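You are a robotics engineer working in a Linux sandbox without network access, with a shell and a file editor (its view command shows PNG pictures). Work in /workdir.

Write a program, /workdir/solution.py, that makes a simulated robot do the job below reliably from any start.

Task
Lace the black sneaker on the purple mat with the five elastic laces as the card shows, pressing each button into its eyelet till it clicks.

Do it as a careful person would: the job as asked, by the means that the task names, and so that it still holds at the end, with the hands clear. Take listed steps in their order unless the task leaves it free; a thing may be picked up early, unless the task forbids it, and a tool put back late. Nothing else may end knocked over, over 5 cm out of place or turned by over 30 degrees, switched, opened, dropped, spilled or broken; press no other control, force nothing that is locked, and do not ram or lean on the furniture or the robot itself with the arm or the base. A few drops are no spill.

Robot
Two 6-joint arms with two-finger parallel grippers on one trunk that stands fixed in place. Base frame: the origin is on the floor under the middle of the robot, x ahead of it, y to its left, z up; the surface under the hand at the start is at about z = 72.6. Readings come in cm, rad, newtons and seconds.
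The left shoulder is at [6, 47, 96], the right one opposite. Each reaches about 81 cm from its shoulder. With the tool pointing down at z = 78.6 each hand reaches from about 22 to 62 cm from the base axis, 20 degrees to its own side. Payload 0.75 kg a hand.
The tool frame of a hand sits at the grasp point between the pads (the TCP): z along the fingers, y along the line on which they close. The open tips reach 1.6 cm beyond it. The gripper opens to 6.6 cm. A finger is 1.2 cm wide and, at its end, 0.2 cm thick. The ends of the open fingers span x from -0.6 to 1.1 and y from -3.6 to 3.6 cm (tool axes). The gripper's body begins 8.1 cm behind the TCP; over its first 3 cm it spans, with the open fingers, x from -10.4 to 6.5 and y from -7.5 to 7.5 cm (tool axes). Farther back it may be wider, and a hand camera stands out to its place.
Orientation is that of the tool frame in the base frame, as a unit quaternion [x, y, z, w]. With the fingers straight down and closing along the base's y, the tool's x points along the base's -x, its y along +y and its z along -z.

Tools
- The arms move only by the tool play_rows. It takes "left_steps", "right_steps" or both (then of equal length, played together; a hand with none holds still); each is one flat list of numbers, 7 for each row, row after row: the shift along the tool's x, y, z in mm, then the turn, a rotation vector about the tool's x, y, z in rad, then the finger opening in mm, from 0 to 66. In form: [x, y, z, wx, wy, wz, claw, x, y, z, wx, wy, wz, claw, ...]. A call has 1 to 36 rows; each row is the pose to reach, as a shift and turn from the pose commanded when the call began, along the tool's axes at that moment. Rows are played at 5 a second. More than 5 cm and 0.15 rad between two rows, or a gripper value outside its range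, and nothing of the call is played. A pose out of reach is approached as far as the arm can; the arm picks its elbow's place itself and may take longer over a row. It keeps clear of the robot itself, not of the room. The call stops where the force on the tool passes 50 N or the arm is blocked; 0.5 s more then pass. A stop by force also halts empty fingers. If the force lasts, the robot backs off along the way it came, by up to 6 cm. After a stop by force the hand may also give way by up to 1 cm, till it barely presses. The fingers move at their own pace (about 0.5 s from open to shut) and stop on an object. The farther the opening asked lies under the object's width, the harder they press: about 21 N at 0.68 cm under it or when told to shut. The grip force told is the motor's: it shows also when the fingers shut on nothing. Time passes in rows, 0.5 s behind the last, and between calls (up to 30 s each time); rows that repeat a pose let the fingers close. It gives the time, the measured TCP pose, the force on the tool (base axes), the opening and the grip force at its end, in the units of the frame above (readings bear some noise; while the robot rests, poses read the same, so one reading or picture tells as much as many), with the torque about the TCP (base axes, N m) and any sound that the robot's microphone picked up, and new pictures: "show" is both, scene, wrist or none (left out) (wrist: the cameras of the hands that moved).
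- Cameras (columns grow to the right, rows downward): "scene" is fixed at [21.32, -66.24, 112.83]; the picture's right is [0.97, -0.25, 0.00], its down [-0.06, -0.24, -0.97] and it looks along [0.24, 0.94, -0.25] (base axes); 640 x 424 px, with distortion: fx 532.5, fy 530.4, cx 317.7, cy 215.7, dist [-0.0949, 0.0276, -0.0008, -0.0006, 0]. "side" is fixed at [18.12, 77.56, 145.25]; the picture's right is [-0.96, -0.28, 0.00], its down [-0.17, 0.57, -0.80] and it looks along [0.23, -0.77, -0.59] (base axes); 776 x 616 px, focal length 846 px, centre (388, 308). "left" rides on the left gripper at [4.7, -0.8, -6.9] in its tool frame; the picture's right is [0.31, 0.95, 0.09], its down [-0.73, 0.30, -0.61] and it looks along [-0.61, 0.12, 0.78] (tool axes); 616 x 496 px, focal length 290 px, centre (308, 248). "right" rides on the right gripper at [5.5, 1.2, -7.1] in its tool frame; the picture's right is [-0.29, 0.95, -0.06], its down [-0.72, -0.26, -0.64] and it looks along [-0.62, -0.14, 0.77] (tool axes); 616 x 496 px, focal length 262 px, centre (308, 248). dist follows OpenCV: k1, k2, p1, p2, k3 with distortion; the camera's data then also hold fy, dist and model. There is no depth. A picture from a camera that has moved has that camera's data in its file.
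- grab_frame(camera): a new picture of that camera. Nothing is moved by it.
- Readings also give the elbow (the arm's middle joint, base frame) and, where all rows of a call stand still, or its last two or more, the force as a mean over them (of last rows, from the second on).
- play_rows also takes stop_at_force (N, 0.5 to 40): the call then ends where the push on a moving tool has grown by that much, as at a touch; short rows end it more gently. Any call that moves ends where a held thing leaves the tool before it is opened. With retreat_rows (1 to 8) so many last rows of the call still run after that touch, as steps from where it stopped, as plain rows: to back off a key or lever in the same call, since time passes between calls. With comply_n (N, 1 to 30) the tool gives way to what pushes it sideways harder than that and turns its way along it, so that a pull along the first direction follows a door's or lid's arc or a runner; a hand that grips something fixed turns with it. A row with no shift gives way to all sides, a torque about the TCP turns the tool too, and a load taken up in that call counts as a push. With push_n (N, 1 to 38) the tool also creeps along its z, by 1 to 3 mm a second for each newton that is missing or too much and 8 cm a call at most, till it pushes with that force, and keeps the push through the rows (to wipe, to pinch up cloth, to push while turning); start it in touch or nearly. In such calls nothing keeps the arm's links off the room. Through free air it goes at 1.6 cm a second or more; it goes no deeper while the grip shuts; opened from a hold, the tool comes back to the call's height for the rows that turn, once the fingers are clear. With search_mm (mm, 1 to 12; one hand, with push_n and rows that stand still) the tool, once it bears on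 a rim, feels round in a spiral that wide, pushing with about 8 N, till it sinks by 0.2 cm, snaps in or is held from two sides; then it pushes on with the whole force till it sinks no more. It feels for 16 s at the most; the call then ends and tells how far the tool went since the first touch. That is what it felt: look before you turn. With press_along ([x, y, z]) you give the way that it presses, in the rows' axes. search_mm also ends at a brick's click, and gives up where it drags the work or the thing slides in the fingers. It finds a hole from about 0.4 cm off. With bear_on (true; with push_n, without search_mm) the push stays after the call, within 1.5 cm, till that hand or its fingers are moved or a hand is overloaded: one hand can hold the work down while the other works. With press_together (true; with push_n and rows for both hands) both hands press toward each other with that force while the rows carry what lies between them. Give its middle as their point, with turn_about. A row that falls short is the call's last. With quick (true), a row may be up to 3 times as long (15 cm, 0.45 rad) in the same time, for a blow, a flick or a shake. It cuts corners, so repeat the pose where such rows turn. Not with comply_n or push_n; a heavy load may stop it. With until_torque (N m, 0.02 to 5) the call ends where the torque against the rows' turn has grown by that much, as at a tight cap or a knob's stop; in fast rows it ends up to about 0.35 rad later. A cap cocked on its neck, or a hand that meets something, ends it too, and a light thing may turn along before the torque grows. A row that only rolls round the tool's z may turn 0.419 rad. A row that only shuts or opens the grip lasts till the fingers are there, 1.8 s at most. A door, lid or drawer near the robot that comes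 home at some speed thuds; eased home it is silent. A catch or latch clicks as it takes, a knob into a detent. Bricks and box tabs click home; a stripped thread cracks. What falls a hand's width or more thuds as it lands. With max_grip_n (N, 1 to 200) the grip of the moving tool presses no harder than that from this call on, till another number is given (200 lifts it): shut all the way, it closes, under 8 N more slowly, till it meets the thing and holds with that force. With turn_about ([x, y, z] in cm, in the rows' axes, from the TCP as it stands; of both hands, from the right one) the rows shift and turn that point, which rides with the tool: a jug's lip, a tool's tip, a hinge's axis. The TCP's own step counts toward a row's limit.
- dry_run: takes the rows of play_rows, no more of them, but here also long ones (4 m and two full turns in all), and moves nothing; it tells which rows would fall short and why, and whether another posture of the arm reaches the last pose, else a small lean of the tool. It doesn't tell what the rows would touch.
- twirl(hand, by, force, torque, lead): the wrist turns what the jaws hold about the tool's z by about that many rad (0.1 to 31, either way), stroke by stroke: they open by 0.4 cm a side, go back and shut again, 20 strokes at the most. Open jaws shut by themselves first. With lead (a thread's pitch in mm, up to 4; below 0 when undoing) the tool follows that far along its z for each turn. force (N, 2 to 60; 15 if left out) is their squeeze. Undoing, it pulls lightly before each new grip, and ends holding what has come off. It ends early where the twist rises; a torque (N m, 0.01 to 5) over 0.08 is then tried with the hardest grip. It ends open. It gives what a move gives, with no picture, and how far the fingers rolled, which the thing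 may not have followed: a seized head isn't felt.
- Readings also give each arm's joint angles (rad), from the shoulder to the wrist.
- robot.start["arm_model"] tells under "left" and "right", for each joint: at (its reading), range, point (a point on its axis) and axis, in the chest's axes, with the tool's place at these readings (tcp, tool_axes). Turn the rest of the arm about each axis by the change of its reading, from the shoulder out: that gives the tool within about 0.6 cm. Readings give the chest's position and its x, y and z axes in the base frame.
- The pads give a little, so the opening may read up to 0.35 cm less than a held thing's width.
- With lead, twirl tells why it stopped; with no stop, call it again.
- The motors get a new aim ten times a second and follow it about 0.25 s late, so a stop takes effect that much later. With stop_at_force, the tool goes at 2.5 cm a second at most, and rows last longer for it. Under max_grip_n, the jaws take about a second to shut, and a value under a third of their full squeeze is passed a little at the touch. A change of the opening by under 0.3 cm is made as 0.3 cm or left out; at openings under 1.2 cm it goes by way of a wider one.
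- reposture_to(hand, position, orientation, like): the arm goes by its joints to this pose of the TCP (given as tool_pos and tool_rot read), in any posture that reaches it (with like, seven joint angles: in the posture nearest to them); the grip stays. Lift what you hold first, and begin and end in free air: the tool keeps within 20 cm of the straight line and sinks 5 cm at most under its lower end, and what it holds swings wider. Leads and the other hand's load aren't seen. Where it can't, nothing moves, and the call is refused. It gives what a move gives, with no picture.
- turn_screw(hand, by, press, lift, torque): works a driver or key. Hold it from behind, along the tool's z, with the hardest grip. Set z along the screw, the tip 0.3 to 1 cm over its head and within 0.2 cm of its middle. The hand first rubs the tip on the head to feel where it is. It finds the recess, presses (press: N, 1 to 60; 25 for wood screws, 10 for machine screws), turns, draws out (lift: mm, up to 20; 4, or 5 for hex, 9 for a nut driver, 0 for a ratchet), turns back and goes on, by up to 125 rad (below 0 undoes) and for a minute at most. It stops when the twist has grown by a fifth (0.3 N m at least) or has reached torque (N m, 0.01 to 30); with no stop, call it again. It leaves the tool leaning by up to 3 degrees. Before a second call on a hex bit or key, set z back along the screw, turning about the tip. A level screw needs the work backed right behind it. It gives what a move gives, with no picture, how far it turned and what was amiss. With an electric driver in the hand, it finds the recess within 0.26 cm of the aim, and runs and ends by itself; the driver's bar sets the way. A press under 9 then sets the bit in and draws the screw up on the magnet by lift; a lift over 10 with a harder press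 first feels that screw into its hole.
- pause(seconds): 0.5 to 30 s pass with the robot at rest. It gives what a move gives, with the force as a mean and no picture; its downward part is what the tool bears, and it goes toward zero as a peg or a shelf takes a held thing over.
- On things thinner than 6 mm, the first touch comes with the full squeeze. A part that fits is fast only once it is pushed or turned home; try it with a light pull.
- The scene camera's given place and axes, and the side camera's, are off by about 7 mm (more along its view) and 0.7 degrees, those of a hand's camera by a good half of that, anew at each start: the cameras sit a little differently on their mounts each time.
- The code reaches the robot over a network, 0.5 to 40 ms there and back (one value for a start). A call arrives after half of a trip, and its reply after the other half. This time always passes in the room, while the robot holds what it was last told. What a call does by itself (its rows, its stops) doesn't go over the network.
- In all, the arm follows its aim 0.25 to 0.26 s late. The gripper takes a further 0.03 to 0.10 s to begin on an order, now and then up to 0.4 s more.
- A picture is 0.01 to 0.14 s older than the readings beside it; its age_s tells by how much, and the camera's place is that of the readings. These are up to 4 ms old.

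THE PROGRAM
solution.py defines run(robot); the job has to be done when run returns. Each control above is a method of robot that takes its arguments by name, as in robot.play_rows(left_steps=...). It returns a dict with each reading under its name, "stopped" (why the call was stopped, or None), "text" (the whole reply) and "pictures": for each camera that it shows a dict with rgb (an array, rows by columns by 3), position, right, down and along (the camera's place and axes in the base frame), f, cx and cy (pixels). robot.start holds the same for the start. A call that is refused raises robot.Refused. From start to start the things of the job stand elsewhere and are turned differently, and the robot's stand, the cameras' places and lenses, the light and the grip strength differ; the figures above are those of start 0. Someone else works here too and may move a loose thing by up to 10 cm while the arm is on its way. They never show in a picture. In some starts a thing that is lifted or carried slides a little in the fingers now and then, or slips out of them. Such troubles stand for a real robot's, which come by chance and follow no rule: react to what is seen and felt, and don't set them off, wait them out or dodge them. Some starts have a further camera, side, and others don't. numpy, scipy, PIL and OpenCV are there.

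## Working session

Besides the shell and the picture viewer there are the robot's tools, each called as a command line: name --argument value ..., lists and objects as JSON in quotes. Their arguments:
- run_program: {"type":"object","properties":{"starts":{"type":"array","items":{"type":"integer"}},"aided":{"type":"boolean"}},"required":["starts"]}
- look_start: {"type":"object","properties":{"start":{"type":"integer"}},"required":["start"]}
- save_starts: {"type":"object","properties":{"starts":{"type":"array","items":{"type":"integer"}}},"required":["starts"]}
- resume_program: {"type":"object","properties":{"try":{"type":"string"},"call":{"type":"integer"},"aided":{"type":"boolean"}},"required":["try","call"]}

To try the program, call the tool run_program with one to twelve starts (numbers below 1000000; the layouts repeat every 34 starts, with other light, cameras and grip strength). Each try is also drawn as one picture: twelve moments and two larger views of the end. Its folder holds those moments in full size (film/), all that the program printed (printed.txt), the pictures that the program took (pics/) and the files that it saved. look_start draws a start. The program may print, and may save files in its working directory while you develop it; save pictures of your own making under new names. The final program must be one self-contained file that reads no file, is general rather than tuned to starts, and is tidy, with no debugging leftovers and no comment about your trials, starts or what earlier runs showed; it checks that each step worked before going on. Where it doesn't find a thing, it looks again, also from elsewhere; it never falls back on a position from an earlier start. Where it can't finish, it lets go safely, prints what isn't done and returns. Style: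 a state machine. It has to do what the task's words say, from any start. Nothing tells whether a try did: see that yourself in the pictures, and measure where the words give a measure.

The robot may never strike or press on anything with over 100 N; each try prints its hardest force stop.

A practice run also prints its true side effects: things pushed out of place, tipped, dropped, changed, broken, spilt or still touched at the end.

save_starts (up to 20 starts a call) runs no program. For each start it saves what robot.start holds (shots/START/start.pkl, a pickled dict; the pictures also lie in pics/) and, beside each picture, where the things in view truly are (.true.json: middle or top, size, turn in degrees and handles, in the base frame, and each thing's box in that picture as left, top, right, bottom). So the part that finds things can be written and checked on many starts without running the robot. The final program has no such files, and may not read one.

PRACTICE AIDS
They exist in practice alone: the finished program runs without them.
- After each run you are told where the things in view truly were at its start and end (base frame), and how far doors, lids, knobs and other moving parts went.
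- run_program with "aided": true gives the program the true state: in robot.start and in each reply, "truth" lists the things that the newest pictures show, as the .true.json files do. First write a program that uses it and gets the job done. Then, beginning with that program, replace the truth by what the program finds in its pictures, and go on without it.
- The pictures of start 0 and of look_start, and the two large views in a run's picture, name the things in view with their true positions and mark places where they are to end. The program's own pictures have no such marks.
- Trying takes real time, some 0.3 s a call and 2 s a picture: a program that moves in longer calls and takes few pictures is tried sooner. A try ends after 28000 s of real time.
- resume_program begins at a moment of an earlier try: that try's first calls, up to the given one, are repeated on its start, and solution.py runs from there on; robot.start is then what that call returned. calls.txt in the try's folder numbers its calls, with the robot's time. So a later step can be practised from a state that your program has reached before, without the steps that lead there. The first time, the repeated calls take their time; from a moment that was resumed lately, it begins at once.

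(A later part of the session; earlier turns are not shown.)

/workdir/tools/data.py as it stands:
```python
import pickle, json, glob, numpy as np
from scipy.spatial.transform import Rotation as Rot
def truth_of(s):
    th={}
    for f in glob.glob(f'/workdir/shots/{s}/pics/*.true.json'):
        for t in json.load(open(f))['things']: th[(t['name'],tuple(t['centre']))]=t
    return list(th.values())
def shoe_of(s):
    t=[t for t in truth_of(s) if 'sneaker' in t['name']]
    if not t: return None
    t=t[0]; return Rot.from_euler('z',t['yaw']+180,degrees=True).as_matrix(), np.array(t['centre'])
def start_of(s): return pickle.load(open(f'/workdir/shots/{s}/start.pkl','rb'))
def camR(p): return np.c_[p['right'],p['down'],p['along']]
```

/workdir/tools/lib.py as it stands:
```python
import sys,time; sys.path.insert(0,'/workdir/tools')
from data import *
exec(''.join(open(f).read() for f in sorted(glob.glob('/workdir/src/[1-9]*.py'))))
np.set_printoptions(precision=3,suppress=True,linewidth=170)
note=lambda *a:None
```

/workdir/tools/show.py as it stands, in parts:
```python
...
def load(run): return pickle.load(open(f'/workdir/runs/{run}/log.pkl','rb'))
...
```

```bash
cd /workdir && cat tools/dbg.py tools/mk.sh tools/d.sh tools/pr.py tools/drift.py tools/resume.py; python3 tools/pr.py 020_start41 020_start36
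```

```text
# ---- debugging aids (not part of the final program)
import pickle as _pickle, traceback as _traceback
def _slim(rep):
    rep = dict(rep)
    rep['pictures'] = {k: {**p, 'rgb': cv2.imencode('.jpg', np.ascontiguousarray(p['rgb'][..., ::-1]), [cv2.IMWRITE_JPEG_QUALITY, 93, cv2.IMWRITE_JPEG_SAMPLING_FACTOR, cv2.IMWRITE_JPEG_SAMPLING_FACTOR_444])[1]} for k, p in (rep.get('pictures') or {}).items()}
    return rep
class Spy:
    def __init__(self, robot):
        self._r = robot; self.start = robot.start; self.Refused = robot.Refused; self.log = [('start', {}, _slim(robot.start))]
        self.f = open('debug.txt', 'w'); self.truth = robot.start.get('truth'); self.time = robot.start.get('time_s'); self.states = []
    def __getattr__(self, name):
        def call(**kw):
            rep = getattr(self._r, name)(**kw)
            self.log.append((name, kw, _slim(rep)))
            if isinstance(rep, dict) and rep.get('truth'): self.truth = rep['truth']
            if isinstance(rep, dict) and 'time_s' in rep: self.time = rep['time_s']
            return rep
        return call
    def note(self, *a):
        if a[0] == 'STATE': self.states.append((len(self.log) - 1, a[1], _snapshot(JOB)))
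        with np.printoptions(precision=2, suppress=True, linewidth=200):
            print(f'[{len(self.log)-1} t={self.time}]', *[round(x, 3) if isinstance(x, float) else x for x in a], file=self.f, flush=True)
    def save(self):
        _pickle.dump(self.log, open('log.pkl', 'wb')); _pickle.dump(self.states, open('states.pkl', 'wb'))
RESUME = None
def _convert(x, f):
    if isinstance(x, dict): return {_convert(k, f): _convert(v, f) for k, v in x.items()}
    if isinstance(x, (list, tuple, set)): return type(x)(_convert(v, f) for v in x)
    return f(x)
def _snapshot(job):
    plain = lambda o, skip: _convert({k: v for k, v in vars(o).items() if k not in skip}, lambda x: '@' + x.name if isinstance(x, Hand) else x)
    return _pickle.dumps((job.first, plain(job, ('rig', 'first', 'calibrate')), plain(job.rig, ('robot',)), [plain(h, ('chain', 'view', 'sightings')) for h in job.rig.hands]))
_init = Job.__init__
def _init_job(job, robot):
    global JOB
    JOB = job
    if RESUME:
        first, attrs, rig, hands = _pickle.loads(RESUME[1]); robot.start = {**first, **robot.start}; robot.log[0] = ('start', {}, _slim(robot.start))
    job.first = {k: v for k, v in robot.start.items() if k not in ('pictures', 'truth', 'text')}
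    _init(job, robot)
    if RESUME:
        for o, d in zip((job, job.rig, *job.rig.hands), (attrs, rig, *hands)):
            vars(o).update(_convert(d, lambda x: getattr(job.rig, x[1:]) if isinstance(x, str) and x[:1] == '@' else x))
        for h in job.rig.hands: job.rig.look(h)
        job.calibrate = getattr(job, RESUME[0])
Job.__init__ = _init_job
def truth_near(hand):
    B = [t for t in (SPY.truth or []) if 'button' in t['name']]
    if not B: return ''
    t = min(B, key=lambda t: np.linalg.norm(np.array(t['centre']) - carry(hand.pose, NIP)))
    return t['centre'], t['tilt']
experiment = run
def run(robot):
    global note, SPY
    SPY = spy = Spy(robot); note = spy.note
    try:
        experiment(spy)
    except Exception:
        note(_traceback.format_exc()); print(_traceback.format_exc()[-600:])
    finally:
        spy.save()
#!/bin/bash
# build an experiment: sources + debugging aids + the experiment file
cd /workdir; cat src/[1-9]*.py tools/dbg.py $1 > solution.py; python3 -c "import ast;ast.parse(open('solution.py').read())"
#!/bin/bash
# d.sh run first last [pattern]: debug lines between two calls
awk -v a=$2 -v b=$3 '{n=substr($1,2)+0; if(n>=a&&n<=b)print}' /workdir/runs/$1/debug.txt | grep -E "${4:-\] [a-zA-Z]}" | sed -E 's/ t=[0-9.]*//; s/  +/ /g; s/\[ /[/g; s/ \]/]/g; s/([ [-])0\./\1./g' | cut -c1-${W:-170}
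"""pr.py run : one line for each try at an eyelet"""
import re,sys
for run in sys.argv[1:]:
    print('==',run); line=''; last=''
    for l in open(f'/workdir/runs/{run}/debug.txt'):
        m=re.match(r'\[(\d+) t=\S+\] (\S+)(.*)',l)
        if not m: continue
        V=[[round(100*float(x)) for x in g.split()] for g in re.findall(r'\[([-\d. e]*)\]',m[3])] if m[2].startswith(('touch','push')) else None
        if m[2]=='touch': last=f'{m[1]} land {V[0][0]},{V[0][1]} d{V[1][2]} |'
        elif m[2].startswith('push'): line=(line or last)+f' {V[0][2]}'; end=f' @{V[0][0]},{V[0][1]} F{V[1][2]/100:.0f}'
        elif m[2] in('CLICK','aim','SETBACK','STATE'):
            if line: print(line+end,m[2]+m[3] if m[2] in('CLICK','SETBACK') else '')
            line=''
"""for each push: the hand's motion since the touch in the eyelet's axes (true button, read tool), and the force beyond the touch"""
exec(open('/workdir/tools/show.py').read())
import re
for run in sys.argv[1:]:
    log=load(run); eps=[]; print('==',run)
    for l in open(f'/workdir/runs/{run}/debug.txt'):
        m=re.match(r'\[(\d+) t=\S+\] (\S+)(.*)',l)
        if not m: continue
        if m[2]=='touch': land=re.findall(r'\[(.*?)\]',m[3])[0]
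        if m[2]=='push2': eps.append([int(m[1])-1,0,np.array(land.split(),float),''])
        if m[2].startswith('push'): eps[-1][1]=int(m[1])
        if m[2]=='CLICK': eps[-1][3]='CLICK'
        if m[2]=='lift': eps[-1][3]+=' L%s:%.0f/%.0f'%(m[3].split()[0],*[100*float(x) for x in m[3].split()[1:3]])
    for a,b,land,c in eps[:24]:
        job,H=snap(run,a); h=job['hand'][1:]; k=job['eyelet']['@'+h]; R=(H[h]['shoe']@job['seat'])[:3,:3]; X=Hand(h,log[0][2]); P=[]
        for i in range(a,b+1): X.read(log[i][2]); P.append(carry(X.pose,NIP))
        D=(np.array(P[1:])-P[0])@R*100
        print(a,k,'%.0f,%.0f |'%tuple(land*100),' '.join('%.0f,%.0f,%.0f'%tuple(d) for d in D),c)
"""resume.py run call [state] : append the job's state at that call to solution.py"""
import pickle,sys
S=[s for s in pickle.load(open(f'/workdir/runs/{sys.argv[1]}/states.pkl','rb')) if s[0]==int(sys.argv[2])][-1]
open('/workdir/solution.py','a').write(f'\nRESUME = ({(sys.argv[3:] or [S[1]])[0]!r}, {S[2]!r})\n'); print(S[:2])
== 020_start41
33 land -14,-9 d-7 | 0 3 18 24 23 29 32 63 @6,-3 F20 CLICK 4 0
53 land 0,17 d1 | 9 12 15 29 33 45 71 @-6,-6 F18 CLICK 8 0
91 land -13,2 d5 | 10 11 12 11 @-18,1 F17 
102 land 8,6 d-6 | 2 10 22 32 34 37 42 66 @11,0 F26 CLICK 3 1
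120 land -4,-2 d-9 | -5 19 19 20 21 21 24 24 32 32 32 32 @-1,-10 F26 
139 land 18,4 d9 | 13 16 15 17 @1,0 F16 
150 land 6,1 d21 | 29 34 48 49 48 53 83 85 87 91 91 92 109 116 @-11,-2 F11 
== 020_start36
29 land 11,10 d-6 | -7 5 8 19 27 45 54 67 @12,0 F20 
45 land -3,-14 d10 | 10 10 15 24 @-19,-12 F17 
57 land -1,-15 d5 | 9 10 8 29 @-20,-13 F16 
71 land 0,-10 d-9 | 8 14 20 21 22 21 22 @-12,-7 F28 
86 land 28,-2 d-1 | 16 18 19 24 @12,-7 F15 
102 land -11,-3 d9 | 11 14 20 30 57 49 @154,39 F5 
128 land -45,2 d-22 | -10 4 7 14 7 35 28 @-12,0 F10 
152 land -64,4 d-39 | -42 -43 -46 -41 @0,-16 F12 
166 land 14,2 d-1 | 4 12 14 25 20 18 0 -6 -1 4 8 12 12 20 28 34 -5 3 0 @32,-7 F34 
228 land -2,-10 d-6 | 8 20 24 43 45 42 47 42 43 46 46 @-1,1 F34 
250 land 19,2 d8 | 9 9 14 28 31 42 42 41 40 41 41 45 43 41 47 40 42 44 44 46 47 46 @-7,-4 F30 
310 land -12,2 d2 | 9 17 35 34 38 36 37 37 37 @-4,-10 F32 
329 land 14,-4 d0 | 16 17 36 35 33 74 @-9,-6 F23 CLICK 4 1
346 land 4,10 d7 | 6 23 30 59 @10,1 F10 CLICK 8 0
377 land 12,1 d1 | 0 19 39 67 @-1,-1 F14 CLICK 3 0
391 land 9,2 d2 | 14 26 38 58 80 @10,-1 F15 CLICK 9 0
426 land 9,-17 d16 | 15 16 17 27 105 @22,23 F18 
439 land -9,-9 d-3 | 22 55 58 62 69 71 69 69 @27,26 F28 
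456 land 12,3 d16 | 36 35 35 38 @-4,-2 F17 
468 land 22,20 d18 | 52 73 72 77 76 75 77 79 79 76 @30,27 F34 
485 land 26,1 d23 | 37 37 40 37 @7,7 F18 
497 land -35,6 d8 | 29 34 37 36 @-40,3 F19 
512 land -35,-2 d-28 | -21 29 66 @36,59 F9 
523 land -37,3 d3 | -42 @-201,10 F8 SETBACK the eyelet is not where it was
```

```bash
cd /workdir && cat tools/show.py tools/v.py tools/tr.py tools/tt.py; tools/d.sh 020_start41 112 190 'aim|touch|push|lift|stamp|held|STATE'
```

```text
exec(open('/workdir/tools/lib.py').read())
from plot import grid
def load(run): return pickle.load(open(f'/workdir/runs/{run}/log.pkl','rb'))
def pic(log,i,h):
    p=dict(log[i][2]['pictures'][h])
    if p['rgb'].ndim<3: p['rgb']=np.ascontiguousarray(cv2.imdecode(p['rgb'],1)[...,::-1])
    return p
def view_at(log,i,h,fix=None):
    H=Hand(h,log[0][2])
    for j in range(i+1): H.read(log[j][2])
    if fix is not None: H.camera_fix=fix
    H.view=View(pic(log,i,h),H); return H
def fixof(run,h): return pickle.loads(pickle.load(open(f'/workdir/runs/{run}/states.pkl','rb'))[-1][2])[3][h=='right']['camera_fix']
def camfix(log,h,idx=(0,1,2)): return find_camera_fix([view_at(log,i,h).view for i in idx])[0]
def crop(view,centre,r,k,bodies=(),label='',gain=1.0):
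    c=np.round(centre).astype(int)
    M=np.array([[k,0,(r-c[0]+0.5)*k-0.5],[0,k,(r-c[1]+0.5)*k-0.5]],float)
    im=cv2.warpAffine(np.clip(view.rgb*float(gain),0,255).astype(np.uint8),M,(2*r*k,2*r*k),flags=cv2.INTER_CUBIC)
    for pts,col in bodies:
        uv=view.project(pts)*k+M[:,2]
        cv2.polylines(im,[np.round(cv2.convexHull(uv.astype(np.float32))*16).astype(np.int32)],True,col,1,cv2.LINE_AA,4)
    cv2.putText(im,label,(4,14),0,0.5,(255,255,0)); return im
def trace(log,h):
    """per call: (i, q, q_cmd, tau, pose, cmd)"""
    H=Hand(h,log[0][2]); cmd=H.pose; out=[]
    for i,(name,kw,rep) in enumerate(log):
        if not i: continue
        if h+'_steps' in kw and name=='play_rows':
            r=np.array(kw[h+'_steps'][-7:]); cmd=cmd@frame(spin(r[3:6]),r[:3]/10)
        if name=='reposture_to' and kw['hand']==h: cmd=frame(Rotation.from_quat(kw['orientation']).as_matrix(),kw['position'])
        if h+'_tool_pos' not in rep: continue
        H.read(rep); P=H.chain.postures(cmd)
        qc=min(P,key=lambda q:abs(q-H.q).sum()) if P else H.q*np.nan; J=H.chain.jacobian(H.q)
        out.append((i,H.q,qc,J[:3].T@H.force/100+J[3:].T@np.array(rep[h+'_wrist_torque']),H.pose,cmd))
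    return out
def snap(run,call):
    S=[s for s in pickle.load(open(f'/workdir/runs/{run}/states.pkl','rb')) if s[0]<=call][-1]; _,job,rig,hands=pickle.loads(S[2]); return job,dict(zip(('left','right'),hands))
"""v.py run r k cols hand:i ... : crops round the fingertips"""
exec(open('/workdir/tools/show.py').read())
log=load(sys.argv[1]); r,k,cols=map(int,sys.argv[2:5]); ims=[]
for a in sys.argv[5:]:
    h={'l':'left','r':'right','s':'scene','d':'side'}[a[0]]; i=int(a[1:])
    while h not in log[i][2]['pictures']: i-=1
    if a[0] in 'sd' or r==0:
        im=pic(log,i,h)['rgb']
        if r: im=cv2.resize(im,None,fx=2*r*k/im.shape[1],fy=2*r*k/im.shape[1],interpolation=cv2.INTER_AREA)
        cv2.putText(im,a,(4,14),0,0.5,(255,255,0)); ims.append(im); continue
    H=view_at(log,i,h); v=H.view
    ims.append(crop(v,v.project(carry(H.pose,[0.4,0,2.0])),r,k,label=a[0]+str(i),gain=1.2))
grid(ims,cols,'/workdir/view/a.png')
"""tr.py run first last name [step]: true places, printed when they change; sounds and stops"""
import pickle,sys
log=pickle.load(open(f'/workdir/runs/{sys.argv[1]}/log.pkl','rb')); a,b=int(sys.argv[2]),int(sys.argv[3]); name=sys.argv[4]; tol=float(sys.argv[5]) if len(sys.argv)>5 else 0.15
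last=[]
for i,(n,kw,r) in enumerate(log):
    T=[t for t in r.get('truth') or [] if name in t['name']]
    new=[t for t in T if not any(max(abs(x-y) for x,y in zip(t['centre'],u['centre']))<tol and abs(t.get('tilt',0)-u.get('tilt',0))<4 for u in last)]
    if new: last=[u for u in last if any(max(abs(x-y) for x,y in zip(t['centre'],u['centre']))<tol for t in T if t not in new)]+new if len(T)>=len(last) else last+new
    if a<=i<=b and (new or r.get('heard') or r.get('stopped')): print(i,*[f"{t['centre']}/{t.get('tilt')}/{t.get('yaw')}".replace(',','') for t in new],r.get('heard') or '',r.get('stopped') or '')
"""tt.py run hand first last: the true button nearest to the fingers, in the tool frame"""
exec(open('/workdir/tools/show.py').read())
log=load(sys.argv[1]); h=sys.argv[2]; H=Hand(h,log[0][2]); T=[]
for i,(n,kw,r) in enumerate(log[:int(sys.argv[4])+1]):
    H.read(r); T=[t for t in r.get('truth') or [] if 'button' in t['name']]
    if i>=int(sys.argv[3]) and T:
        P=carry(inverse(H.pose),[t['centre'] for t in T]); ref=P[k] if 0 else globals().get('ref',NIP); k=np.linalg.norm(P-ref,axis=1).argmin(); ref=P[k]; t=T[k]
        with np.printoptions(precision=2): print(i,t['centre'],t['tilt'],P[k],H.gap,r[h+'_grip_force'],H.force.round(),r.get('heard') or '')
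[114] STATE turn_in
[115] held right .95 [.2 -.06 1.04] 24.182 [.73 -.06 2.22] .603
[116] held right .95 [.18 . 1.02] 24.182 [.71 . 2.21] .571
[116] STATE press
[117] held right .95 [.2 -.03 1.04] 24.182 [.73 -.03 2.22] .503
[118] held right .95 [.2 -.03 1.04] 24.182 [.73 -.03 2.22] .531
[118] aim [.05 .] [-.01 -.09] [.29 -.16 -.34]
[119] touch [-.15 -.02] [.03 -.06 -.21] [-9. -6.5 3.7]
[120] touch [-.04 -.02] [.04 -.04 -.09] [-7.9 -5.4 1.9]
[121] push2 [-.01 -.03 -.05] [-6.3 -4.8 5.7] -.05 .559
[122] push6 [.08 -.1 .19] [-6.4 -5.1 6.7] -.05 .558
[123] push10 [.04 -.11 .19] [-9. -8.8 10.9] -.074 .575
[124] push14 [.01 -.1 .2] [-10.2 -11.6 14.5] -.074 .558
[125] push18 [.02 -.08 .21] [-10.8 -14.9 17.] -.098 .579
[126] push22 [.03 -.09 .21] [-9.1 -13.1 18.6] -.098 .532
[127] push26 [-.01 -.12 .24] [-8.6 -14.5 20.3] -.098 .541
[128] push30 [-. -.13 .24] [-9.6 -13.4 25.7] -.098 .548
[129] push34 [-.01 -.1 .32] [-5.7 -15.6 21.1] -.145 .555
[130] push38 [-. -.1 .32] [-7.6 -15.2 28.8] -.145 .532
[131] push38 [. -.11 .32] [-7.7 -19.3 25.3] -.145 .539
[132] push38 [-.01 -.1 .32] [-10.3 -17.3 26.3] -.121 .574
[133] lift 1 .563 .735 [8.9 9.7 -1.7]
[133] held right .95 [.11 -.03 .94] 24.182 [.65 -.03 2.13] .521
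[134] held right .95 [.15 -.03 .98] 24.182 [.68 -.03 2.17] .502
[135] held right .95 [.15 . .98] 24.182 [.68 . 2.17] .52
[135] aim [.15 .] [-.14 -.06] [.28 -.16 -.48]
[136] held right .95 [.13 . .96] 24.182 [.66 . 2.15] .48
[136] aim [.15 .] [-.02 -.06] [.3 -.14 -.36]
[137] held right .95 [.13 -.03 .96] 24.182 [.66 -.03 2.15] .489
[137] aim [.15 .] [.13 -.21] [.41 -.28 -.32]
[138] touch [.53 .12] [.54 .12 -.01] [-8.7 -5.4 5.1]
[139] touch [.18 .04] [.09 .06 .09] [-8.8 -7.9 4.8]
[140] push2 [.08 .03 .13] [-7.5 -5.4 5.5] -.169 .543
[141] push6 [. .02 .16] [-8.3 -8.9 8.] -.121 .524
[142] push10 [. .02 .15] [-7.9 -10.4 14.] -.145 .544
[143] push14 [.01 . .17] [-10. -12.8 16.3] -.145 .52
[144] lift 1 .18 .486 [7.9 7.8 -.2]
[145] lift 3 .619 1.213 [6.3 6.4 -2.]
[145] held right .95 [.11 -.03 .94] 24.182 [.65 -.03 2.13] .489
[146] held right .95 [.1 -.03 .93] 24.182 [.63 -.03 2.11] .483
[147] held right .95 [.11 . .94] 24.182 [.65 . 2.13] .491
[147] aim [.05 .] [.34 -.01] [.61 -.07 -.31]
[148] held right .95 [.13 -.06 .96] 24.182 [.66 -.06 2.15] .475
[148] aim [.05 .] [.17 -.07] [.34 -.11 -.2]
[149] touch [.24 .02] [.21 .03 .04] [-6.8 -5.9 3.8]
[150] touch [.06 .01] [-.11 .05 .21] [-7.5 -6.8 5.3]
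[151] push2 [-.23 .12 .29] [-6.3 -7.9 6.] -.145 .548
[152] push6 [-.16 .03 .34] [-9.2 -8.1 10.3] -.121 .528
[153] push10 [-.2 -.03 .48] [-8.3 -11.5 12.] -.193 .487
[154] push14 [-.18 -.05 .49] [-10.9 -13.7 16.3] -.145 .491
[155] push18 [-.12 -.07 .48] [-10.3 -17.3 17.5] -.169 .525
[156] push22 [-.13 -.08 .53] [-10.2 -15. 21.8] -.169 .529
[157] push26 [-.2 -.06 .83] [-4.8 -15.3 17.9] -.193 .527
[158] push30 [-.24 -.06 .85] [-8.6 -15.1 25.5] -.145 .518
[159] push34 [-.22 -.04 .87] [-6.3 -23. 30.4] -.145 .516
[160] push38 [-.17 -.04 .91] [-5.3 -15.4 30.9] -.169 .496
[161] push38 [-.16 -.04 .91] [-5.7 -19.3 27.7] -.169 .503
[162] push38 [-.15 -.04 .92] [-10.4 -20.4 32.] -.169 .528
[163] lift 1 -.05 .047 [9.7 12.7 -5.5]
[164] lift 3 -.011 .073 [9.5 10. -7.7]
[165] lift 5 -.052 .05 [12. 11.3 -9.4]
[166] lift 7 -.059 .076 [7.5 6.3 -10.3]
[167] lift 9 -.109 .126 [8.6 9.6 -11.6]
[168] push2 [-.11 -.04 1.09] [-11.9 -12.2 8.5] -.169 .515
[169] push6 [-.11 -.02 1.16] [-12.1 -13.4 11.3] -.169 .511
[170] lift 1 .018 .036 [10.5 10.5 -6.2]
[171] lift 3 -.025 .025 [8. 9.4 -6.2]
[172] lift 5 -.067 .033 [10.1 9.9 -8.5]
[173] lift 7 -.124 .041 [9.2 7.3 -9.1]
[174] lift 9 -.131 .077 [6.8 6.3 -9.5]
[174] STATE stamp
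[182] stamp [.16 -.33 -.64] [-8.2 -7.8 4.]
[183] stamp [.25 -.66 -.22] [-4.4 -5.1 4.]
[183] STATE recover
[189] STATE give_up
```

```bash
cd /workdir && python3 tools/tt.py 020_start41 right 146 186; python3 tools/tr.py 020_start41 0 190 sneaker 0.1; python3 tools/v.py 020_start41 70 3 4 r149 r152 r156 r157 r162 r169 r176 r178 r181 r182 r183 r185
```

```text
146 [44.0, -8.8, 83.6] 37 [ 0.1  -0.06  1.12] 0.95 32.8 [ 9. 10. -1.] 
147 [44.3, -8.8, 83.0] 37 [ 0.13 -0.08  1.12] 0.95 33.3 [-7. -6.  5.] 
148 [44.6, -8.8, 83.0] 37 [ 0.07 -0.12  1.14] 0.95 32.8 [-7. -7.  4.] 
149 [44.7, -8.6, 82.9] 37 [ 0.13 -0.13  1.13] 0.95 33.1 [-7. -6.  4.] 
150 [45.0, -8.5, 82.9] 37 [ 0.07 -0.07  1.1 ] 0.95 33.1 [-8. -7.  5.] 
151 [45.1, -8.4, 82.8] 37 [ 0.09 -0.13  1.15] 0.95 33.1 [-6. -8.  6.] 
152 [45.0, -8.4, 82.7] 37 [ 0.12 -0.07  1.13] 0.95 32.9 [-9. -8. 10.] 
153 [45.1, -8.4, 82.6] 37 [ 0.08 -0.08  1.08] 0.95 33.0 [ -8. -12.  12.] 
154 [45.2, -8.3, 82.5] 37 [ 0.05 -0.1   1.18] 0.95 32.9 [-11. -14.  16.] 
155 [45.2, -8.2, 82.5] 37 [ 0.06 -0.05  1.11] 0.95 32.8 [-10. -17.  18.] 
156 [45.2, -8.2, 82.5] 37 [ 0.06 -0.05  1.05] 0.95 33.1 [-10. -15.  22.] 
157 [45.2, -7.9, 82.4] 37 [ 0.09 -0.09  1.08] 0.95 33.3 [ -5. -15.  18.] 
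158 [45.2, -7.8, 82.4] 38 [ 0.11 -0.04  1.07] 0.95 33.1 [ -9. -15.  26.] 
159 [45.0, -7.3, 82.4] 38 [ 0.08 -0.06  1.08] 0.95 32.9 [ -6. -23.  30.] 
160 [45.0, -7.2, 82.4] 39 [ 0.08 -0.03  1.04] 0.95 33.1 [ -5. -15.  31.] 
161 [44.9, -6.8, 82.4] 39 [ 0.03 -0.04  1.07] 0.95 33.4 [ -6. -19.  28.] 
162 [44.9, -6.8, 82.4] 40 [ 0.03 -0.04  1.04] 0.95 32.9 [-10. -20.  32.] 
163 [44.9, -6.8, 82.4] 39 [-0.01 -0.04  1.14] 0.95 33.0 [10. 13. -6.] 
164 [44.8, -6.9, 82.4] 39 [ 0.03 -0.03  1.15] 0.95 33.6 [10. 10. -8.] 
165 [44.8, -7.0, 82.4] 39 [-0.01 -0.07  1.13] 0.95 32.8 [12. 11. -9.] 
166 [44.7, -7.1, 82.4] 39 [ 0.02 -0.09  1.12] 0.95 32.8 [  8.   6. -10.] 
167 [44.7, -7.1, 82.4] 39 [ 0.06 -0.11  1.14] 0.95 32.8 [  9.  10. -12.] 
168 [44.8, -7.1, 82.4] 39 [ 0.02 -0.11  1.11] 0.95 33.3 [-12. -12.   8.] 
169 [44.8, -7.0, 82.4] 39 [ 0.07 -0.06  1.07] 0.95 32.9 [-12. -13.  11.] 
170 [44.8, -7.0, 82.4] 39 [ 0.03 -0.05  1.17] 0.95 32.8 [10. 10. -6.] 
171 [44.7, -7.2, 82.4] 38 [ 0.08 -0.08  1.09] 0.95 32.7 [ 8.  9. -6.] 
172 [44.7, -7.2, 82.4] 38 [ 0.07 -0.07  1.12] 0.95 32.8 [10. 10. -8.] 
173 [44.7, -7.2, 82.4] 38 [ 0.05 -0.07  1.14] 0.95 32.7 [ 9.  7. -9.] 
174 [44.6, -7.3, 82.4] 38 [ 0.09 -0.1   1.14] 0.95 32.7 [  7.   6. -10.] 
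175 [44.6, -7.4, 82.4] 38 [ 0.04 -0.1   1.15] 0.95 32.8 [ 8.  7. -3.] 
176 [44.6, -7.4, 82.4] 38 [-0.02 -0.06  1.16] 1.96 0.0 [ 5.  5. -6.] 
177 [44.6, -7.4, 82.4] 38 [ 0.77 -0.29  4.32] 1.96 0.0 [ 8.  9. -7.] 
178 [44.6, -7.4, 82.4] 38 [ 1.06 -0.31  4.36] 0.0 25.5 [-2. -1. -5.] 
179 [44.6, -7.4, 82.4] 38 [ 0.99 -0.05  3.79] 0.0 25.7 [-7. -7.  4.] 
180 [44.6, -7.4, 82.4] 38 [ 0.72 -0.1   3.44] 0.0 25.6 [-6. -8.  5.] 
181 [44.6, -7.4, 82.4] 38 [ 0.56 -0.17  3.07] 0.0 26.0 [-7. -7.  4.] 
182 [44.6, -7.4, 82.4] 38 [0.29 0.04 2.92] 0.0 25.3 [-8. -8.  4.] 
183 [44.6, -7.4, 82.4] 38 [-0.08  0.33  2.58] 0.0 25.7 [-4. -5.  4.] 
184 [44.6, -7.4, 82.4] 38 [-0.08  0.33  2.58] 0.0 26.3 [-4. -5.  4.] 
185 [44.6, -7.4, 82.4] 38 [-0.08  0.33  2.58] 0.0 25.2 [-4. -6.  4.] 
186 [44.6, -7.4, 82.4] 38 [-0.08  0.32  2.57] 0.0 25.8 [-5. -5.  5.] 
0 [42.8 -5.7 78.1]/0/175.0  
36 [42.9 -5.7 78.1]/0/175.0  
41 snap 
48 [42.9 -5.9 78.1]/0/175.0  
56 [42.9 -5.8 78.1]/0/175.0  
60 [43.0 -5.6 78.1]/0/175.0 snap 
106 [43.1 -5.7 78.1]/0/175.0  
109 [43.2 -5.8 78.1]/0/175.0  
110 snap 
111 [43.2 -5.9 78.1]/0/175.0  
125 [43.3 -5.8 78.1]/0/175.0  
129 [43.3 -5.5 78.1]/0/175.0  
155 [43.4 -5.3 78.1]/0/175.0  
157 [43.4 -5.0 78.1]/0/175.0  
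159 [43.2 -4.4 78.1]/0/176.0  
160 [43.2 -4.3 78.1]/0/176.0  
161 [43.1 -3.9 78.1]/0/176.0  
164 [43.0 -4.0 78.1]/0/175.0  
166 [42.9 -4.2 78.1]/0/174.0  
168 [43.0 -4.1 78.1]/0/174.0  
171 [43.0 -4.2 78.1]/0/174.0  
172 [42.9 -4.3 78.1]/0/174.0  
175 [42.8 -4.4 78.1]/0/174.0  
```

View /workdir/view/a.png

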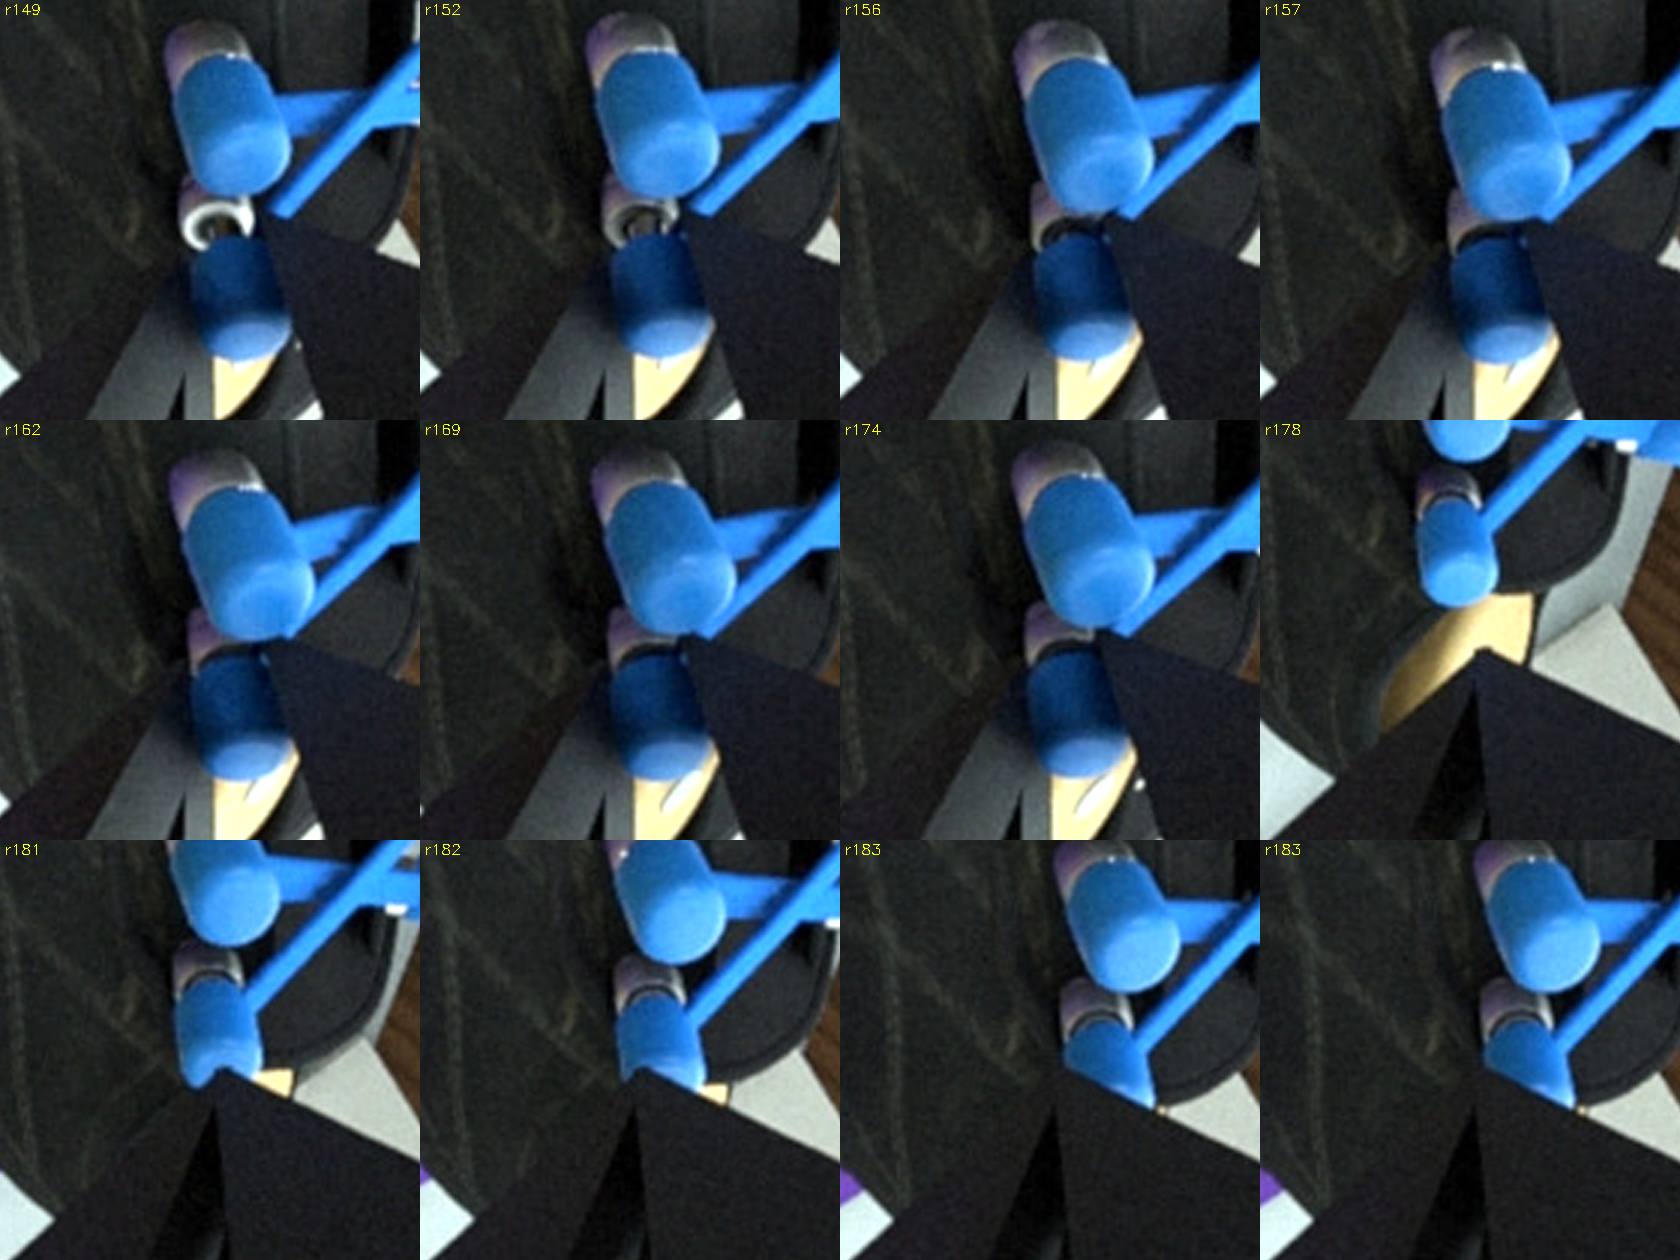

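```bash
cd /workdir && cat tools/lib.py; python3 tools/drift.py 020_start41 018_start41 018_start35 018_start38 | cut -c1-200
```

```text
import sys,time; sys.path.insert(0,'/workdir/tools')
from data import *
exec(''.join(open(f).read() for f in sorted(glob.glob('/workdir/src/[1-9]*.py'))))
np.set_printoptions(precision=3,suppress=True,linewidth=170)
note=lambda *a:None
== 020_start41
33 4 -14,-9 | -2,3,6 -4,2,7 10,5,26 6,2,33 6,1,33 5,-1,38 4,-4,40 7,-3,71 CLICK
53 8 -0,17 | -3,-2,9 -4,-0,16 -10,-0,20 -16,-7,35 -16,-5,41 -13,3,60 -9,7,87 CLICK
91 3 -13,2 | -3,-3,4 -5,-2,5 -7,-9,7 -9,-11,10  L1:56/59
102 3 8,6 | -6,-2,7 -9,-5,18 -3,-8,30 -6,-12,39 -7,-15,41 -11,-24,51 -16,-24,58 -20,-27,83 CLICK
120 9 -4,-2 | -4,-2,4 6,-4,27 -0,-9,33 -5,-8,37 -12,-3,46 -13,-4,47 -18,-2,50 -20,-1,52 -22,11,68 -24,11,69 -23,14,72 -24,14,72  L1:56/74
139 9 18,4 | 3,-4,6 -4,-6,8 -8,-5,12 -9,-5,16  L1:18/49 L3:62/121
150 9 6,1 | -10,4,10 -0,-3,18 -4,-11,33 -7,-11,39 -13,-8,52 -16,-8,57 -23,14,79 -28,16,85 -20,64,113 -24,70,122 -20,105,145 -21,105,148  L1:-5/5 L3:-1/7 L5:-5/5 L7:-6/8 L9:-11/13
167 9 6,1 | -7,-4,6 -16,-2,13  L1:2/4 L3:-2/2 L5:-7/3 L7:-12/4 L9:-13/8
== 018_start41Traceback (most recent call last):
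  File "/workdir/tools/drift.py", line 11, in <module>
    if m[2].startswith('push'): eps[-1][1]=int(m[1])
                                ~~~^^^^
IndexError: list index out of range
```

```bash
cd /workdir && python3 - <<'E'
import pickle
log=pickle.load(open('runs/020_start41/log.pkl','rb'))
r=log[41][2]
print({k:(v if k not in('pictures','truth') else '...') for k,v in r.items()})
for t in r['truth']: print(t)
E
```

```text
{'stopped': None, 'text': "time_s: 86.1\nleft_tool_pos: [44.93, -2.07, 83.4]\nleft_tool_rot: [-0.173, 0.941, -0.252, 0.143]\nleft_contact_force: [-6.1, 16.8, 20.3]\nleft_wrist_torque: [-0.16, 0.08, -0.01]\nleft_finger_gap: 0.95\nleft_grip_force: 33.1\nleft_joint angles: [0.906, 0.756, 0.0, 1.292, -0.037, 0.508, 1.295]\nleft_elbow: [21.4, 27.4, 113.69]\nright_tool_pos: [43.82, -8.35, 86.43]\nright_tool_rot: [0.03, 0.957, 0.284, 0.055]\nright_contact_force: [-8.6, -7.5, 2.2]\nright_wrist_torque: [-0.09, 0.26, 0.12]\nright_finger_gap: 0.95\nright_grip_force: 33.4\nright_joint angles: [0.667, 0.51, 0.0, 1.634, 0.644, 0.625, 0.269]\nright_elbow: [21.59, -34.69, 119.29]\nleft joints allow a turn about the tool's z of: [4.363, -1.745]\nchest position: [-0.02, 0.03, 95.99]\nchest axes: [[1.0, 0.0, 0.0003], [0.0, 1.0, -0.0002], [-0.0003, 0.0002, 1.0]]\nheard: snap", 'time_s': 86.1, 'left_tool_pos': [44.93, -2.07, 83.4], 'left_tool_rot': [-0.173, 0.941, -0.252, 0.143], 'left_contact_force': [-6.1, 16.8, 20.3], 'left_wrist_torque': [-0.16, 0.08, -0.01], 'left_finger_gap': 0.95, 'left_grip_force': 33.1, 'left_joint angles': [0.906, 0.756, 0.0, 1.292, -0.037, 0.508, 1.295], 'left_elbow': [21.4, 27.4, 113.69], 'right_tool_pos': [43.82, -8.35, 86.43], 'right_tool_rot': [0.03, 0.957, 0.284, 0.055], 'right_contact_force': [-8.6, -7.5, 2.2], 'right_wrist_torque':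 [-0.09, 0.26, 0.12], 'right_finger_gap': 0.95, 'right_grip_force': 33.4, 'right_joint angles': [0.667, 0.51, 0.0, 1.634, 0.644, 0.625, 0.269], 'right_elbow': [21.59, -34.69, 119.29], "left joints allow a turn about the tool's z of": [4.363, -1.745], 'chest position': [-0.02, 0.03, 95.99], 'chest axes': [[1.0, 0.0, 0.0003], [0.0, 1.0, -0.0002], [-0.0003, 0.0002, 1.0]], 'heard': 'snap', 'truth': '...', 'pictures': '...'}
{'name': 'white elastic lace', 'centre': [41.9, 13.3, 74.8], 'corners': [[41.8, 15.4, 74.8], [42.1, 11.2, 74.8], [42.1, 11.2, 74.8], [41.8, 15.4, 74.8]], 'top_z': 74.8}
{'name': 'white lace button', 'centre': [41.8, 15.4, 74.6], 'size': [1.1, 1.1, 1.9], 'yaw': -86.0, 'tilt': 0, 'foot_top_z': [73.6, 75.5]}
{'name': 'white lace button', 'centre': [42.1, 11.2, 74.6], 'size': [1.1, 1.1, 1.9], 'yaw': -86.0, 'tilt': 0, 'foot_top_z': [73.6, 75.5]}
{'name': 'orange elastic lace', 'centre': [34.9, 12.8, 74.8], 'corners': [[34.7, 15.3, 74.8], [35.2, 10.2, 74.8], [35.2, 10.2, 74.8], [34.7, 15.3, 74.8]], 'top_z': 74.8}
{'name': 'orange lace button', 'centre': [34.7, 15.3, 74.6], 'size': [1.1, 1.1, 1.9], 'yaw': -84.0, 'tilt': 0, 'foot_top_z': [73.6, 75.5]}
{'name': 'orange lace button', 'centre': [35.2, 10.2, 74.6], 'size': [1.1, 1.1, 1.9], 'yaw': -86.0, 'tilt': 0, 'foot_top_z': [73.6, 75.5]}
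{'name': 'orange elastic lace', 'centre': [45.4, 13.5, 74.8], 'corners': [[45.2, 16.1, 74.8], [45.6, 11.0, 74.8], [45.6, 11.0, 74.8], [45.2, 16.1, 74.8]], 'top_z': 74.8}
{'name': 'orange lace button', 'centre': [45.2, 16.1, 74.6], 'size': [1.1, 1.1, 1.9], 'yaw': -86.0, 'tilt': 0, 'foot_top_z': [73.6, 75.5]}
{'name': 'orange lace button', 'centre': [45.6, 11.0, 74.6], 'size': [1.1, 1.1, 1.9], 'yaw': -86.0, 'tilt': 0, 'foot_top_z': [73.6, 75.5]}
{'name': 'blue elastic lace', 'centre': [48.9, 13.8, 74.8], 'corners': [[48.7, 16.5, 74.8], [49.1, 11.1, 74.8], [49.1, 11.1, 74.8], [48.7, 16.5, 74.8]], 'top_z': 74.8}
{'name': 'blue lace button', 'centre': [48.7, 16.5, 74.6], 'size': [1.1, 1.1, 1.9], 'yaw': -86.0, 'tilt': 0, 'foot_top_z': [73.6, 75.5]}
{'name': 'blue lace button', 'centre': [49.1, 11.1, 74.6], 'size': [1.1, 1.1, 1.9], 'yaw': -86.0, 'tilt': 0, 'foot_top_z': [73.6, 75.5]}
{'name': 'blue elastic lace', 'centre': [44.4, -5.6, 83.8], 'corners': [[43.6, -7.8, 85.5], [43.6, -7.8, 85.5], [45.1, -3.3, 82.5], [45.1, -3.3, 82.5]], 'top_z': 85.5}
{'name': 'blue lace button', 'centre': [45.1, -3.4, 82.3], 'size': [1.1, 1.1, 1.9], 'yaw': -81.0, 'tilt': 35, 'foot_top_z': [81.2, 83.4]}
{'name': 'blue lace button', 'centre': [43.5, -7.7, 85.3], 'size': [1.1, 1.1, 1.9], 'yaw': 17.0, 'tilt': 41, 'foot_top_z': [84.1, 86.5]}
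{'name': 'lasted sneaker', 'centre': [42.9, -5.8, 78.1], 'size': [28.8, 9.9, 10.0], 'yaw': 175.0, 'tilt': 0, 'foot_top_z': [73.0, 83.1]}
```

```bash
cd /workdir && tools/d.sh 020_start36 24 50 'aim|touch|push|lift|stamp|STATE'; python3 tools/tt.py 020_start36 left 27 39; tools/d.sh 020_start36 340 400 'touch|push|lift|stamp|STATE|grasped'; python3 tools/pr.py 018_start41 018_start35 018_start38
```

```text
[24] STATE press
[26] aim [.05 .] [-.02 .2] [.35 .14 -.4]
[27] aim [.05 .] [.01 .05] [.32 . -.33]
[28] touch [.27 .09] [.31 .09 -.04] [-6.9 13.5 3.6]
[29] touch [.11 .1] [.17 .09 -.06] [-8.1 15.8 3.]
[30] push2 [.07 .08 -.07] [-2.6 4.2 4.] .129 .579
[31] push6 [.14 .03 .05] [-5.6 13.4 4.9] .129 .604
[32] push10 [.08 .06 .08] [-3.5 8.5 11.3] .152 .632
[33] push14 [.03 .05 .19] [-5.3 14.3 11.7] .105 .598
[34] push18 [.04 .05 .27] [-4. 10.9 14.3] .129 .594
[35] push22 [.12 .02 .45] [-4.9 15.6 17.3] .057 .599
[36] push26 [.13 .04 .54] [-4.4 10. 21.3] -.038 .611
[37] push30 [.12 -. .67] [2. 2.4 19.7] -.133 .545
[38] lift 1 .216 .239 [-3.2 7.1 -4.4]
[39] lift 3 .754 1.112 [.3 1.9 -5.6]
[41] aim [. -.05] [-.42 -.2] [.2 -.3 -.63]
[42] aim [. -.05] [.15 .06] [.3 .04 -.15]
[43] aim [. -.05] [.21 .14] [.38 .11 -.18]
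[44] touch [.24 .02] [.22 .03 .03] [-9.9 18.1 3.2]
[45] touch [-.03 -.14] [-.13 -.13 .1] [-6. 9.7 4.6]
[46] push2 [-.14 -.12 .1] [-6.4 9.7 7.6] -.107 .515
[47] push6 [-.14 -.11 .1] [-11.5 22.1 12.6] -.107 .532
[48] push10 [-.15 -.14 .15] [-9.8 17.7 14.] -.131 .511
[49] push14 [-.19 -.12 .24] [-8.7 19.5 16.6] -.202 .537
[50] lift 1 .491 .758 [10. -19.3 -4.3]
27 [43.5, -12.7, 82.8] 36 [-0.28  0.85  1.59] 0.96 20.9 [-5.  9.  4.] 
28 [43.5, -12.8, 82.5] 36 [-0.26  0.85  1.61] 0.96 20.8 [-7. 14.  4.] 
29 [43.6, -12.8, 82.5] 36 [-0.24  0.83  1.59] 0.96 21.5 [-8. 16.  3.] 
30 [43.8, -12.8, 82.5] 36 [-0.33  0.87  1.66] 0.96 20.9 [-3.  4.  4.] 
31 [43.7, -12.9, 82.4] 36 [-0.29  0.85  1.63] 0.96 21.6 [-6. 13.  5.] 
32 [43.7, -12.9, 82.4] 37 [-0.28  0.84  1.59] 0.96 21.2 [-4.  8. 11.] 
33 [43.8, -13.0, 82.3] 37 [-0.3   0.82  1.63] 0.96 20.7 [-5. 14. 12.] 
34 [43.8, -13.0, 82.2] 39 [-0.3   0.89  1.62] 0.98 20.6 [-4. 11. 14.] 
35 [43.8, -13.1, 82.2] 40 [-0.44  0.85  1.51] 0.98 21.3 [-5. 16. 17.] 
36 [43.8, -13.1, 82.2] 40 [-0.5   0.83  1.43] 0.98 21.0 [-4. 10. 21.] 
37 [43.8, -13.1, 82.2] 39 [-0.57  0.87  1.28] 0.98 20.6 [ 2.  2. 20.] 
38 [43.8, -13.1, 82.4] 39 [-0.54  0.81  1.37] 0.98 20.9 [-3.  7. -4.] 
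39 [43.9, -13.2, 83.3] 39 [-0.55  0.84  1.32] 0.98 20.9 [ 0.  2. -6.] 
[341] STATE press
[344] touch [.11 .14] [.18 .13 -.07] [-6.4 -1.1 6.]
[345] touch [.1 .19] [.06 .2 .04] [-7.5 -2.2 5.4]
[346] touch [.04 .1] [-.03 .11 .07] [-12.4 -4.6 8.7]
[347] push2 [-.03 .09 .06] [-5.4 -5. 8.5] .074 .528
[348] push6 [.07 .01 .23] [-7.6 -6.3 11.5] .098 .521
[349] push10 [.06 -. .3] [-6.4 -7.6 14.3] .122 .484
[350] push14 [.1 .01 .59] [-3.3 -4.9 9.7] .051 .528
[350] STATE let_go
[354] STATE choose
[354] STATE pick
[360] grasped left .98 [.12 -. 1.19] [. 21.28 .]
[361] STATE offer
[363] STATE catch
[368] grasped right .96 [.24 -. 1.12] [. 20.9 .]
[370] STATE carry
[373] STATE press
[376] touch [.09 -.] [.2 -. -.12] [-4.9 9.6 3.7]
[377] touch [.12 .01] [.11 .01 .01] [-7.4 16.3 5.6]
[378] push2 [.04 -.11 .] [-12.9 24.6 5.1] .015 .478
[379] push6 [.03 .02 .19] [-9.8 17.1 8.1] -.009 .491
[380] push10 [-. -.01 .39] [-10.3 19.8 10.2] -.009 .419
[381] push14 [-.01 -.01 .67] [-6.6 15.7 13.7] -.009 .489
[381] STATE let_go
[385] STATE turn_in
[387] STATE press
[390] touch [.28 .02] [.31 .03 -.03] [-6.8 -3.6 3.1]
[391] touch [.09 .02] [.07 .02 .02] [-7.6 -4.2 4.4]
[392] push2 [.07 -.09 .14] [-7.4 -4.5 4.1] .138 .57
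[393] push6 [.04 -.04 .26] [-4.3 -4.8 8.] .114 .568
[394] push10 [.05 .01 .38] [-3.9 -4.6 10.] .161 .581
[395] push14 [.03 .03 .58] [-2.7 -3.4 11.4] .161 .557
[396] push18 [.1 -.01 .8] [-1.8 -6.5 14.8] .067 .425
[396] STATE let_go
[400] STATE choose
[400] STATE pick
== 018_start41
31 land -14,-1 d-4 | 8 16 34 38 46 75 @-15,3 F20 CLICK 4 0
51 land -1,12 d10 | 16 26 31 35 44 71 @-7,-3 F18 CLICK 8 0
87 land -20,2 d-3 | 8 11 @-23,-5 F12 
95 land 17,-3 d6 | 12 22 35 36 68 @-16,-2 F18 CLICK 3 1
112 land 10,5 d10 | 25 28 @-4,-5 F12 
121 land -4,-14 d17 | 21 19 @-23,-9 F17 
130 land 3,-5 d11 | 26 37 44 52 57 91 @0,-4 F21 CLICK 9 2
167 land -11,-24 d2 | 2 6 @-17,-27 F15 
177 land -13,-11 d10 | 10 12 @-22,-8 F16 
187 land -1,-15 d3 | 16 24 31 38 43 87 @-16,-4 F23 CLICK 2 2
203 land -3,-2 d3 | 14 25 34 44 49 78 @-10,-4 F20 CLICK 6 0
239 land 1,-21 d-2 | -2 -1 @-5,-27 F15 
249 land -3,-5 d-3 | 8 14 26 30 36 70 @-8,4 F25 CLICK 1 1
267 land -3,1 d12 | 23 29 38 42 48 56 55 84 @-1,-4 F28 CLICK 7 0
306 land -5,-12 d0 | 4 5 @-2,-13 F16 
317 land -2,-15 d5 | 7 6 @-2,-12 F17 
324 land 15,7 d-4 | 8 18 25 29 62 @5,1 F19 CLICK 0 2
341 land -15,16 d-6 | -4 -5 @-9,17 F16 
352 land -5,9 d-2 | -3 5 2 @-4,7 F22 
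363 land -2,10 d2 | 8 20 23 26 67 @5,3 F20 CLICK 5 2
== 018_start35
30 land -26,-15 d-1 | -1 -2 @-27,-16 F15 
40 land 8,-9 d-6 | 9 28 28 37 44 49 49 52 53 67 @-13,2 F32 CLICK 4 1
62 land 3,16 d23 | 39 42 44 62 76 @-11,-8 F16 CLICK 8 0
101 land 9,-12 d24 | 32 41 66 80 @-15,6 F18 CLICK 3 0
117 land 14,8 d20 | 37 55 59 77 @-8,0 F16 CLICK 9 0
151 land 0,-22 d9 | 9 7 @-8,-22 F17 
162 land 4,-15 d11 | 14 18 17 @-19,-11 F18 
172 land 13,0 d12 | 31 40 61 @-15,1 F16 CLICK 2 2
186 land -1,10 d6 | 29 40 67 @-4,-3 F16 CLICK 6 0
218 land 9,-18 d10 | 9 10 @-3,-25 F17 
227 land 11,-14 d16 | 12 40 64 @-7,-6 F18 CLICK 1 1
242 land 4,12 d19 | 30 43 66 @-9,-2 F16 CLICK 7 0
277 land -7,-13 d11 | 10 10 @-16,-18 F17 
285 land 5,4 d-8 | 14 13 @17,8 F16 
292 land 24,-3 d-1 | 13 11 @19,-12 F20 
301 land -8,7 d-3 | 10 10 13 @-10,-8 F21 
313 land 0,-4 d0 | 10 13 9 @-5,-7 F21 
325 land 14,-1 d11 | -3 10 40 53 @4,2 F21 CLICK 0 5
341 land 14,-1 d19 | 28 55 72 @-2,-5 F21 CLICK 5 0
== 018_start38
31 land 2,-9 d-1 | 15 24 33 58 75 @-8,-2 F20 CLICK 4 0
48 land 3,26 d15 | 10 11 @-14,17 F14 
58 land -11,22 d13 | 14 25 32 39 44 44 76 @-15,-11 F21 CLICK 8 1
95 land 2,-14 d14 | 17 27 34 39 37 44 73 @-13,2 F22 CLICK 3 0
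113 land 3,-6 d11 | 15 23 27 28 30 54 @-8,0 F20 CLICK 9 0
150 land 4,-16 d7 | 7 18 26 32 34 70 @-6,-3 F22 CLICK 2 0
170 land -7,7 d8 | 9 9 @-15,3 F16 
179 land 0,-1 d12 | 15 29 34 38 58 @-8,-3 F25 CLICK 6 1
213 land 15,-5 d-2 | 7 12 16 22 50 74 @-4,-2 F23 CLICK 1 0
231 land -17,44 d9 | 9 7 @-33,42 F13 
240 land -13,11 d9 | 9 12 @-21,8 F12 
250 land -8,18 d10 | 10 27 46 56 60 61 94 @-15,1 F24 CLICK 7 2
286 land 13,-4 d6 | 14 19 23 29 27 64 @1,1 F22 CLICK 0 0
306 land -7,1 d-10 | 2 0 @1,8 F16 
314 land 6,9 d-4 | 7 13 16 20 27 68 @10,4 F22 CLICK 5 1
```

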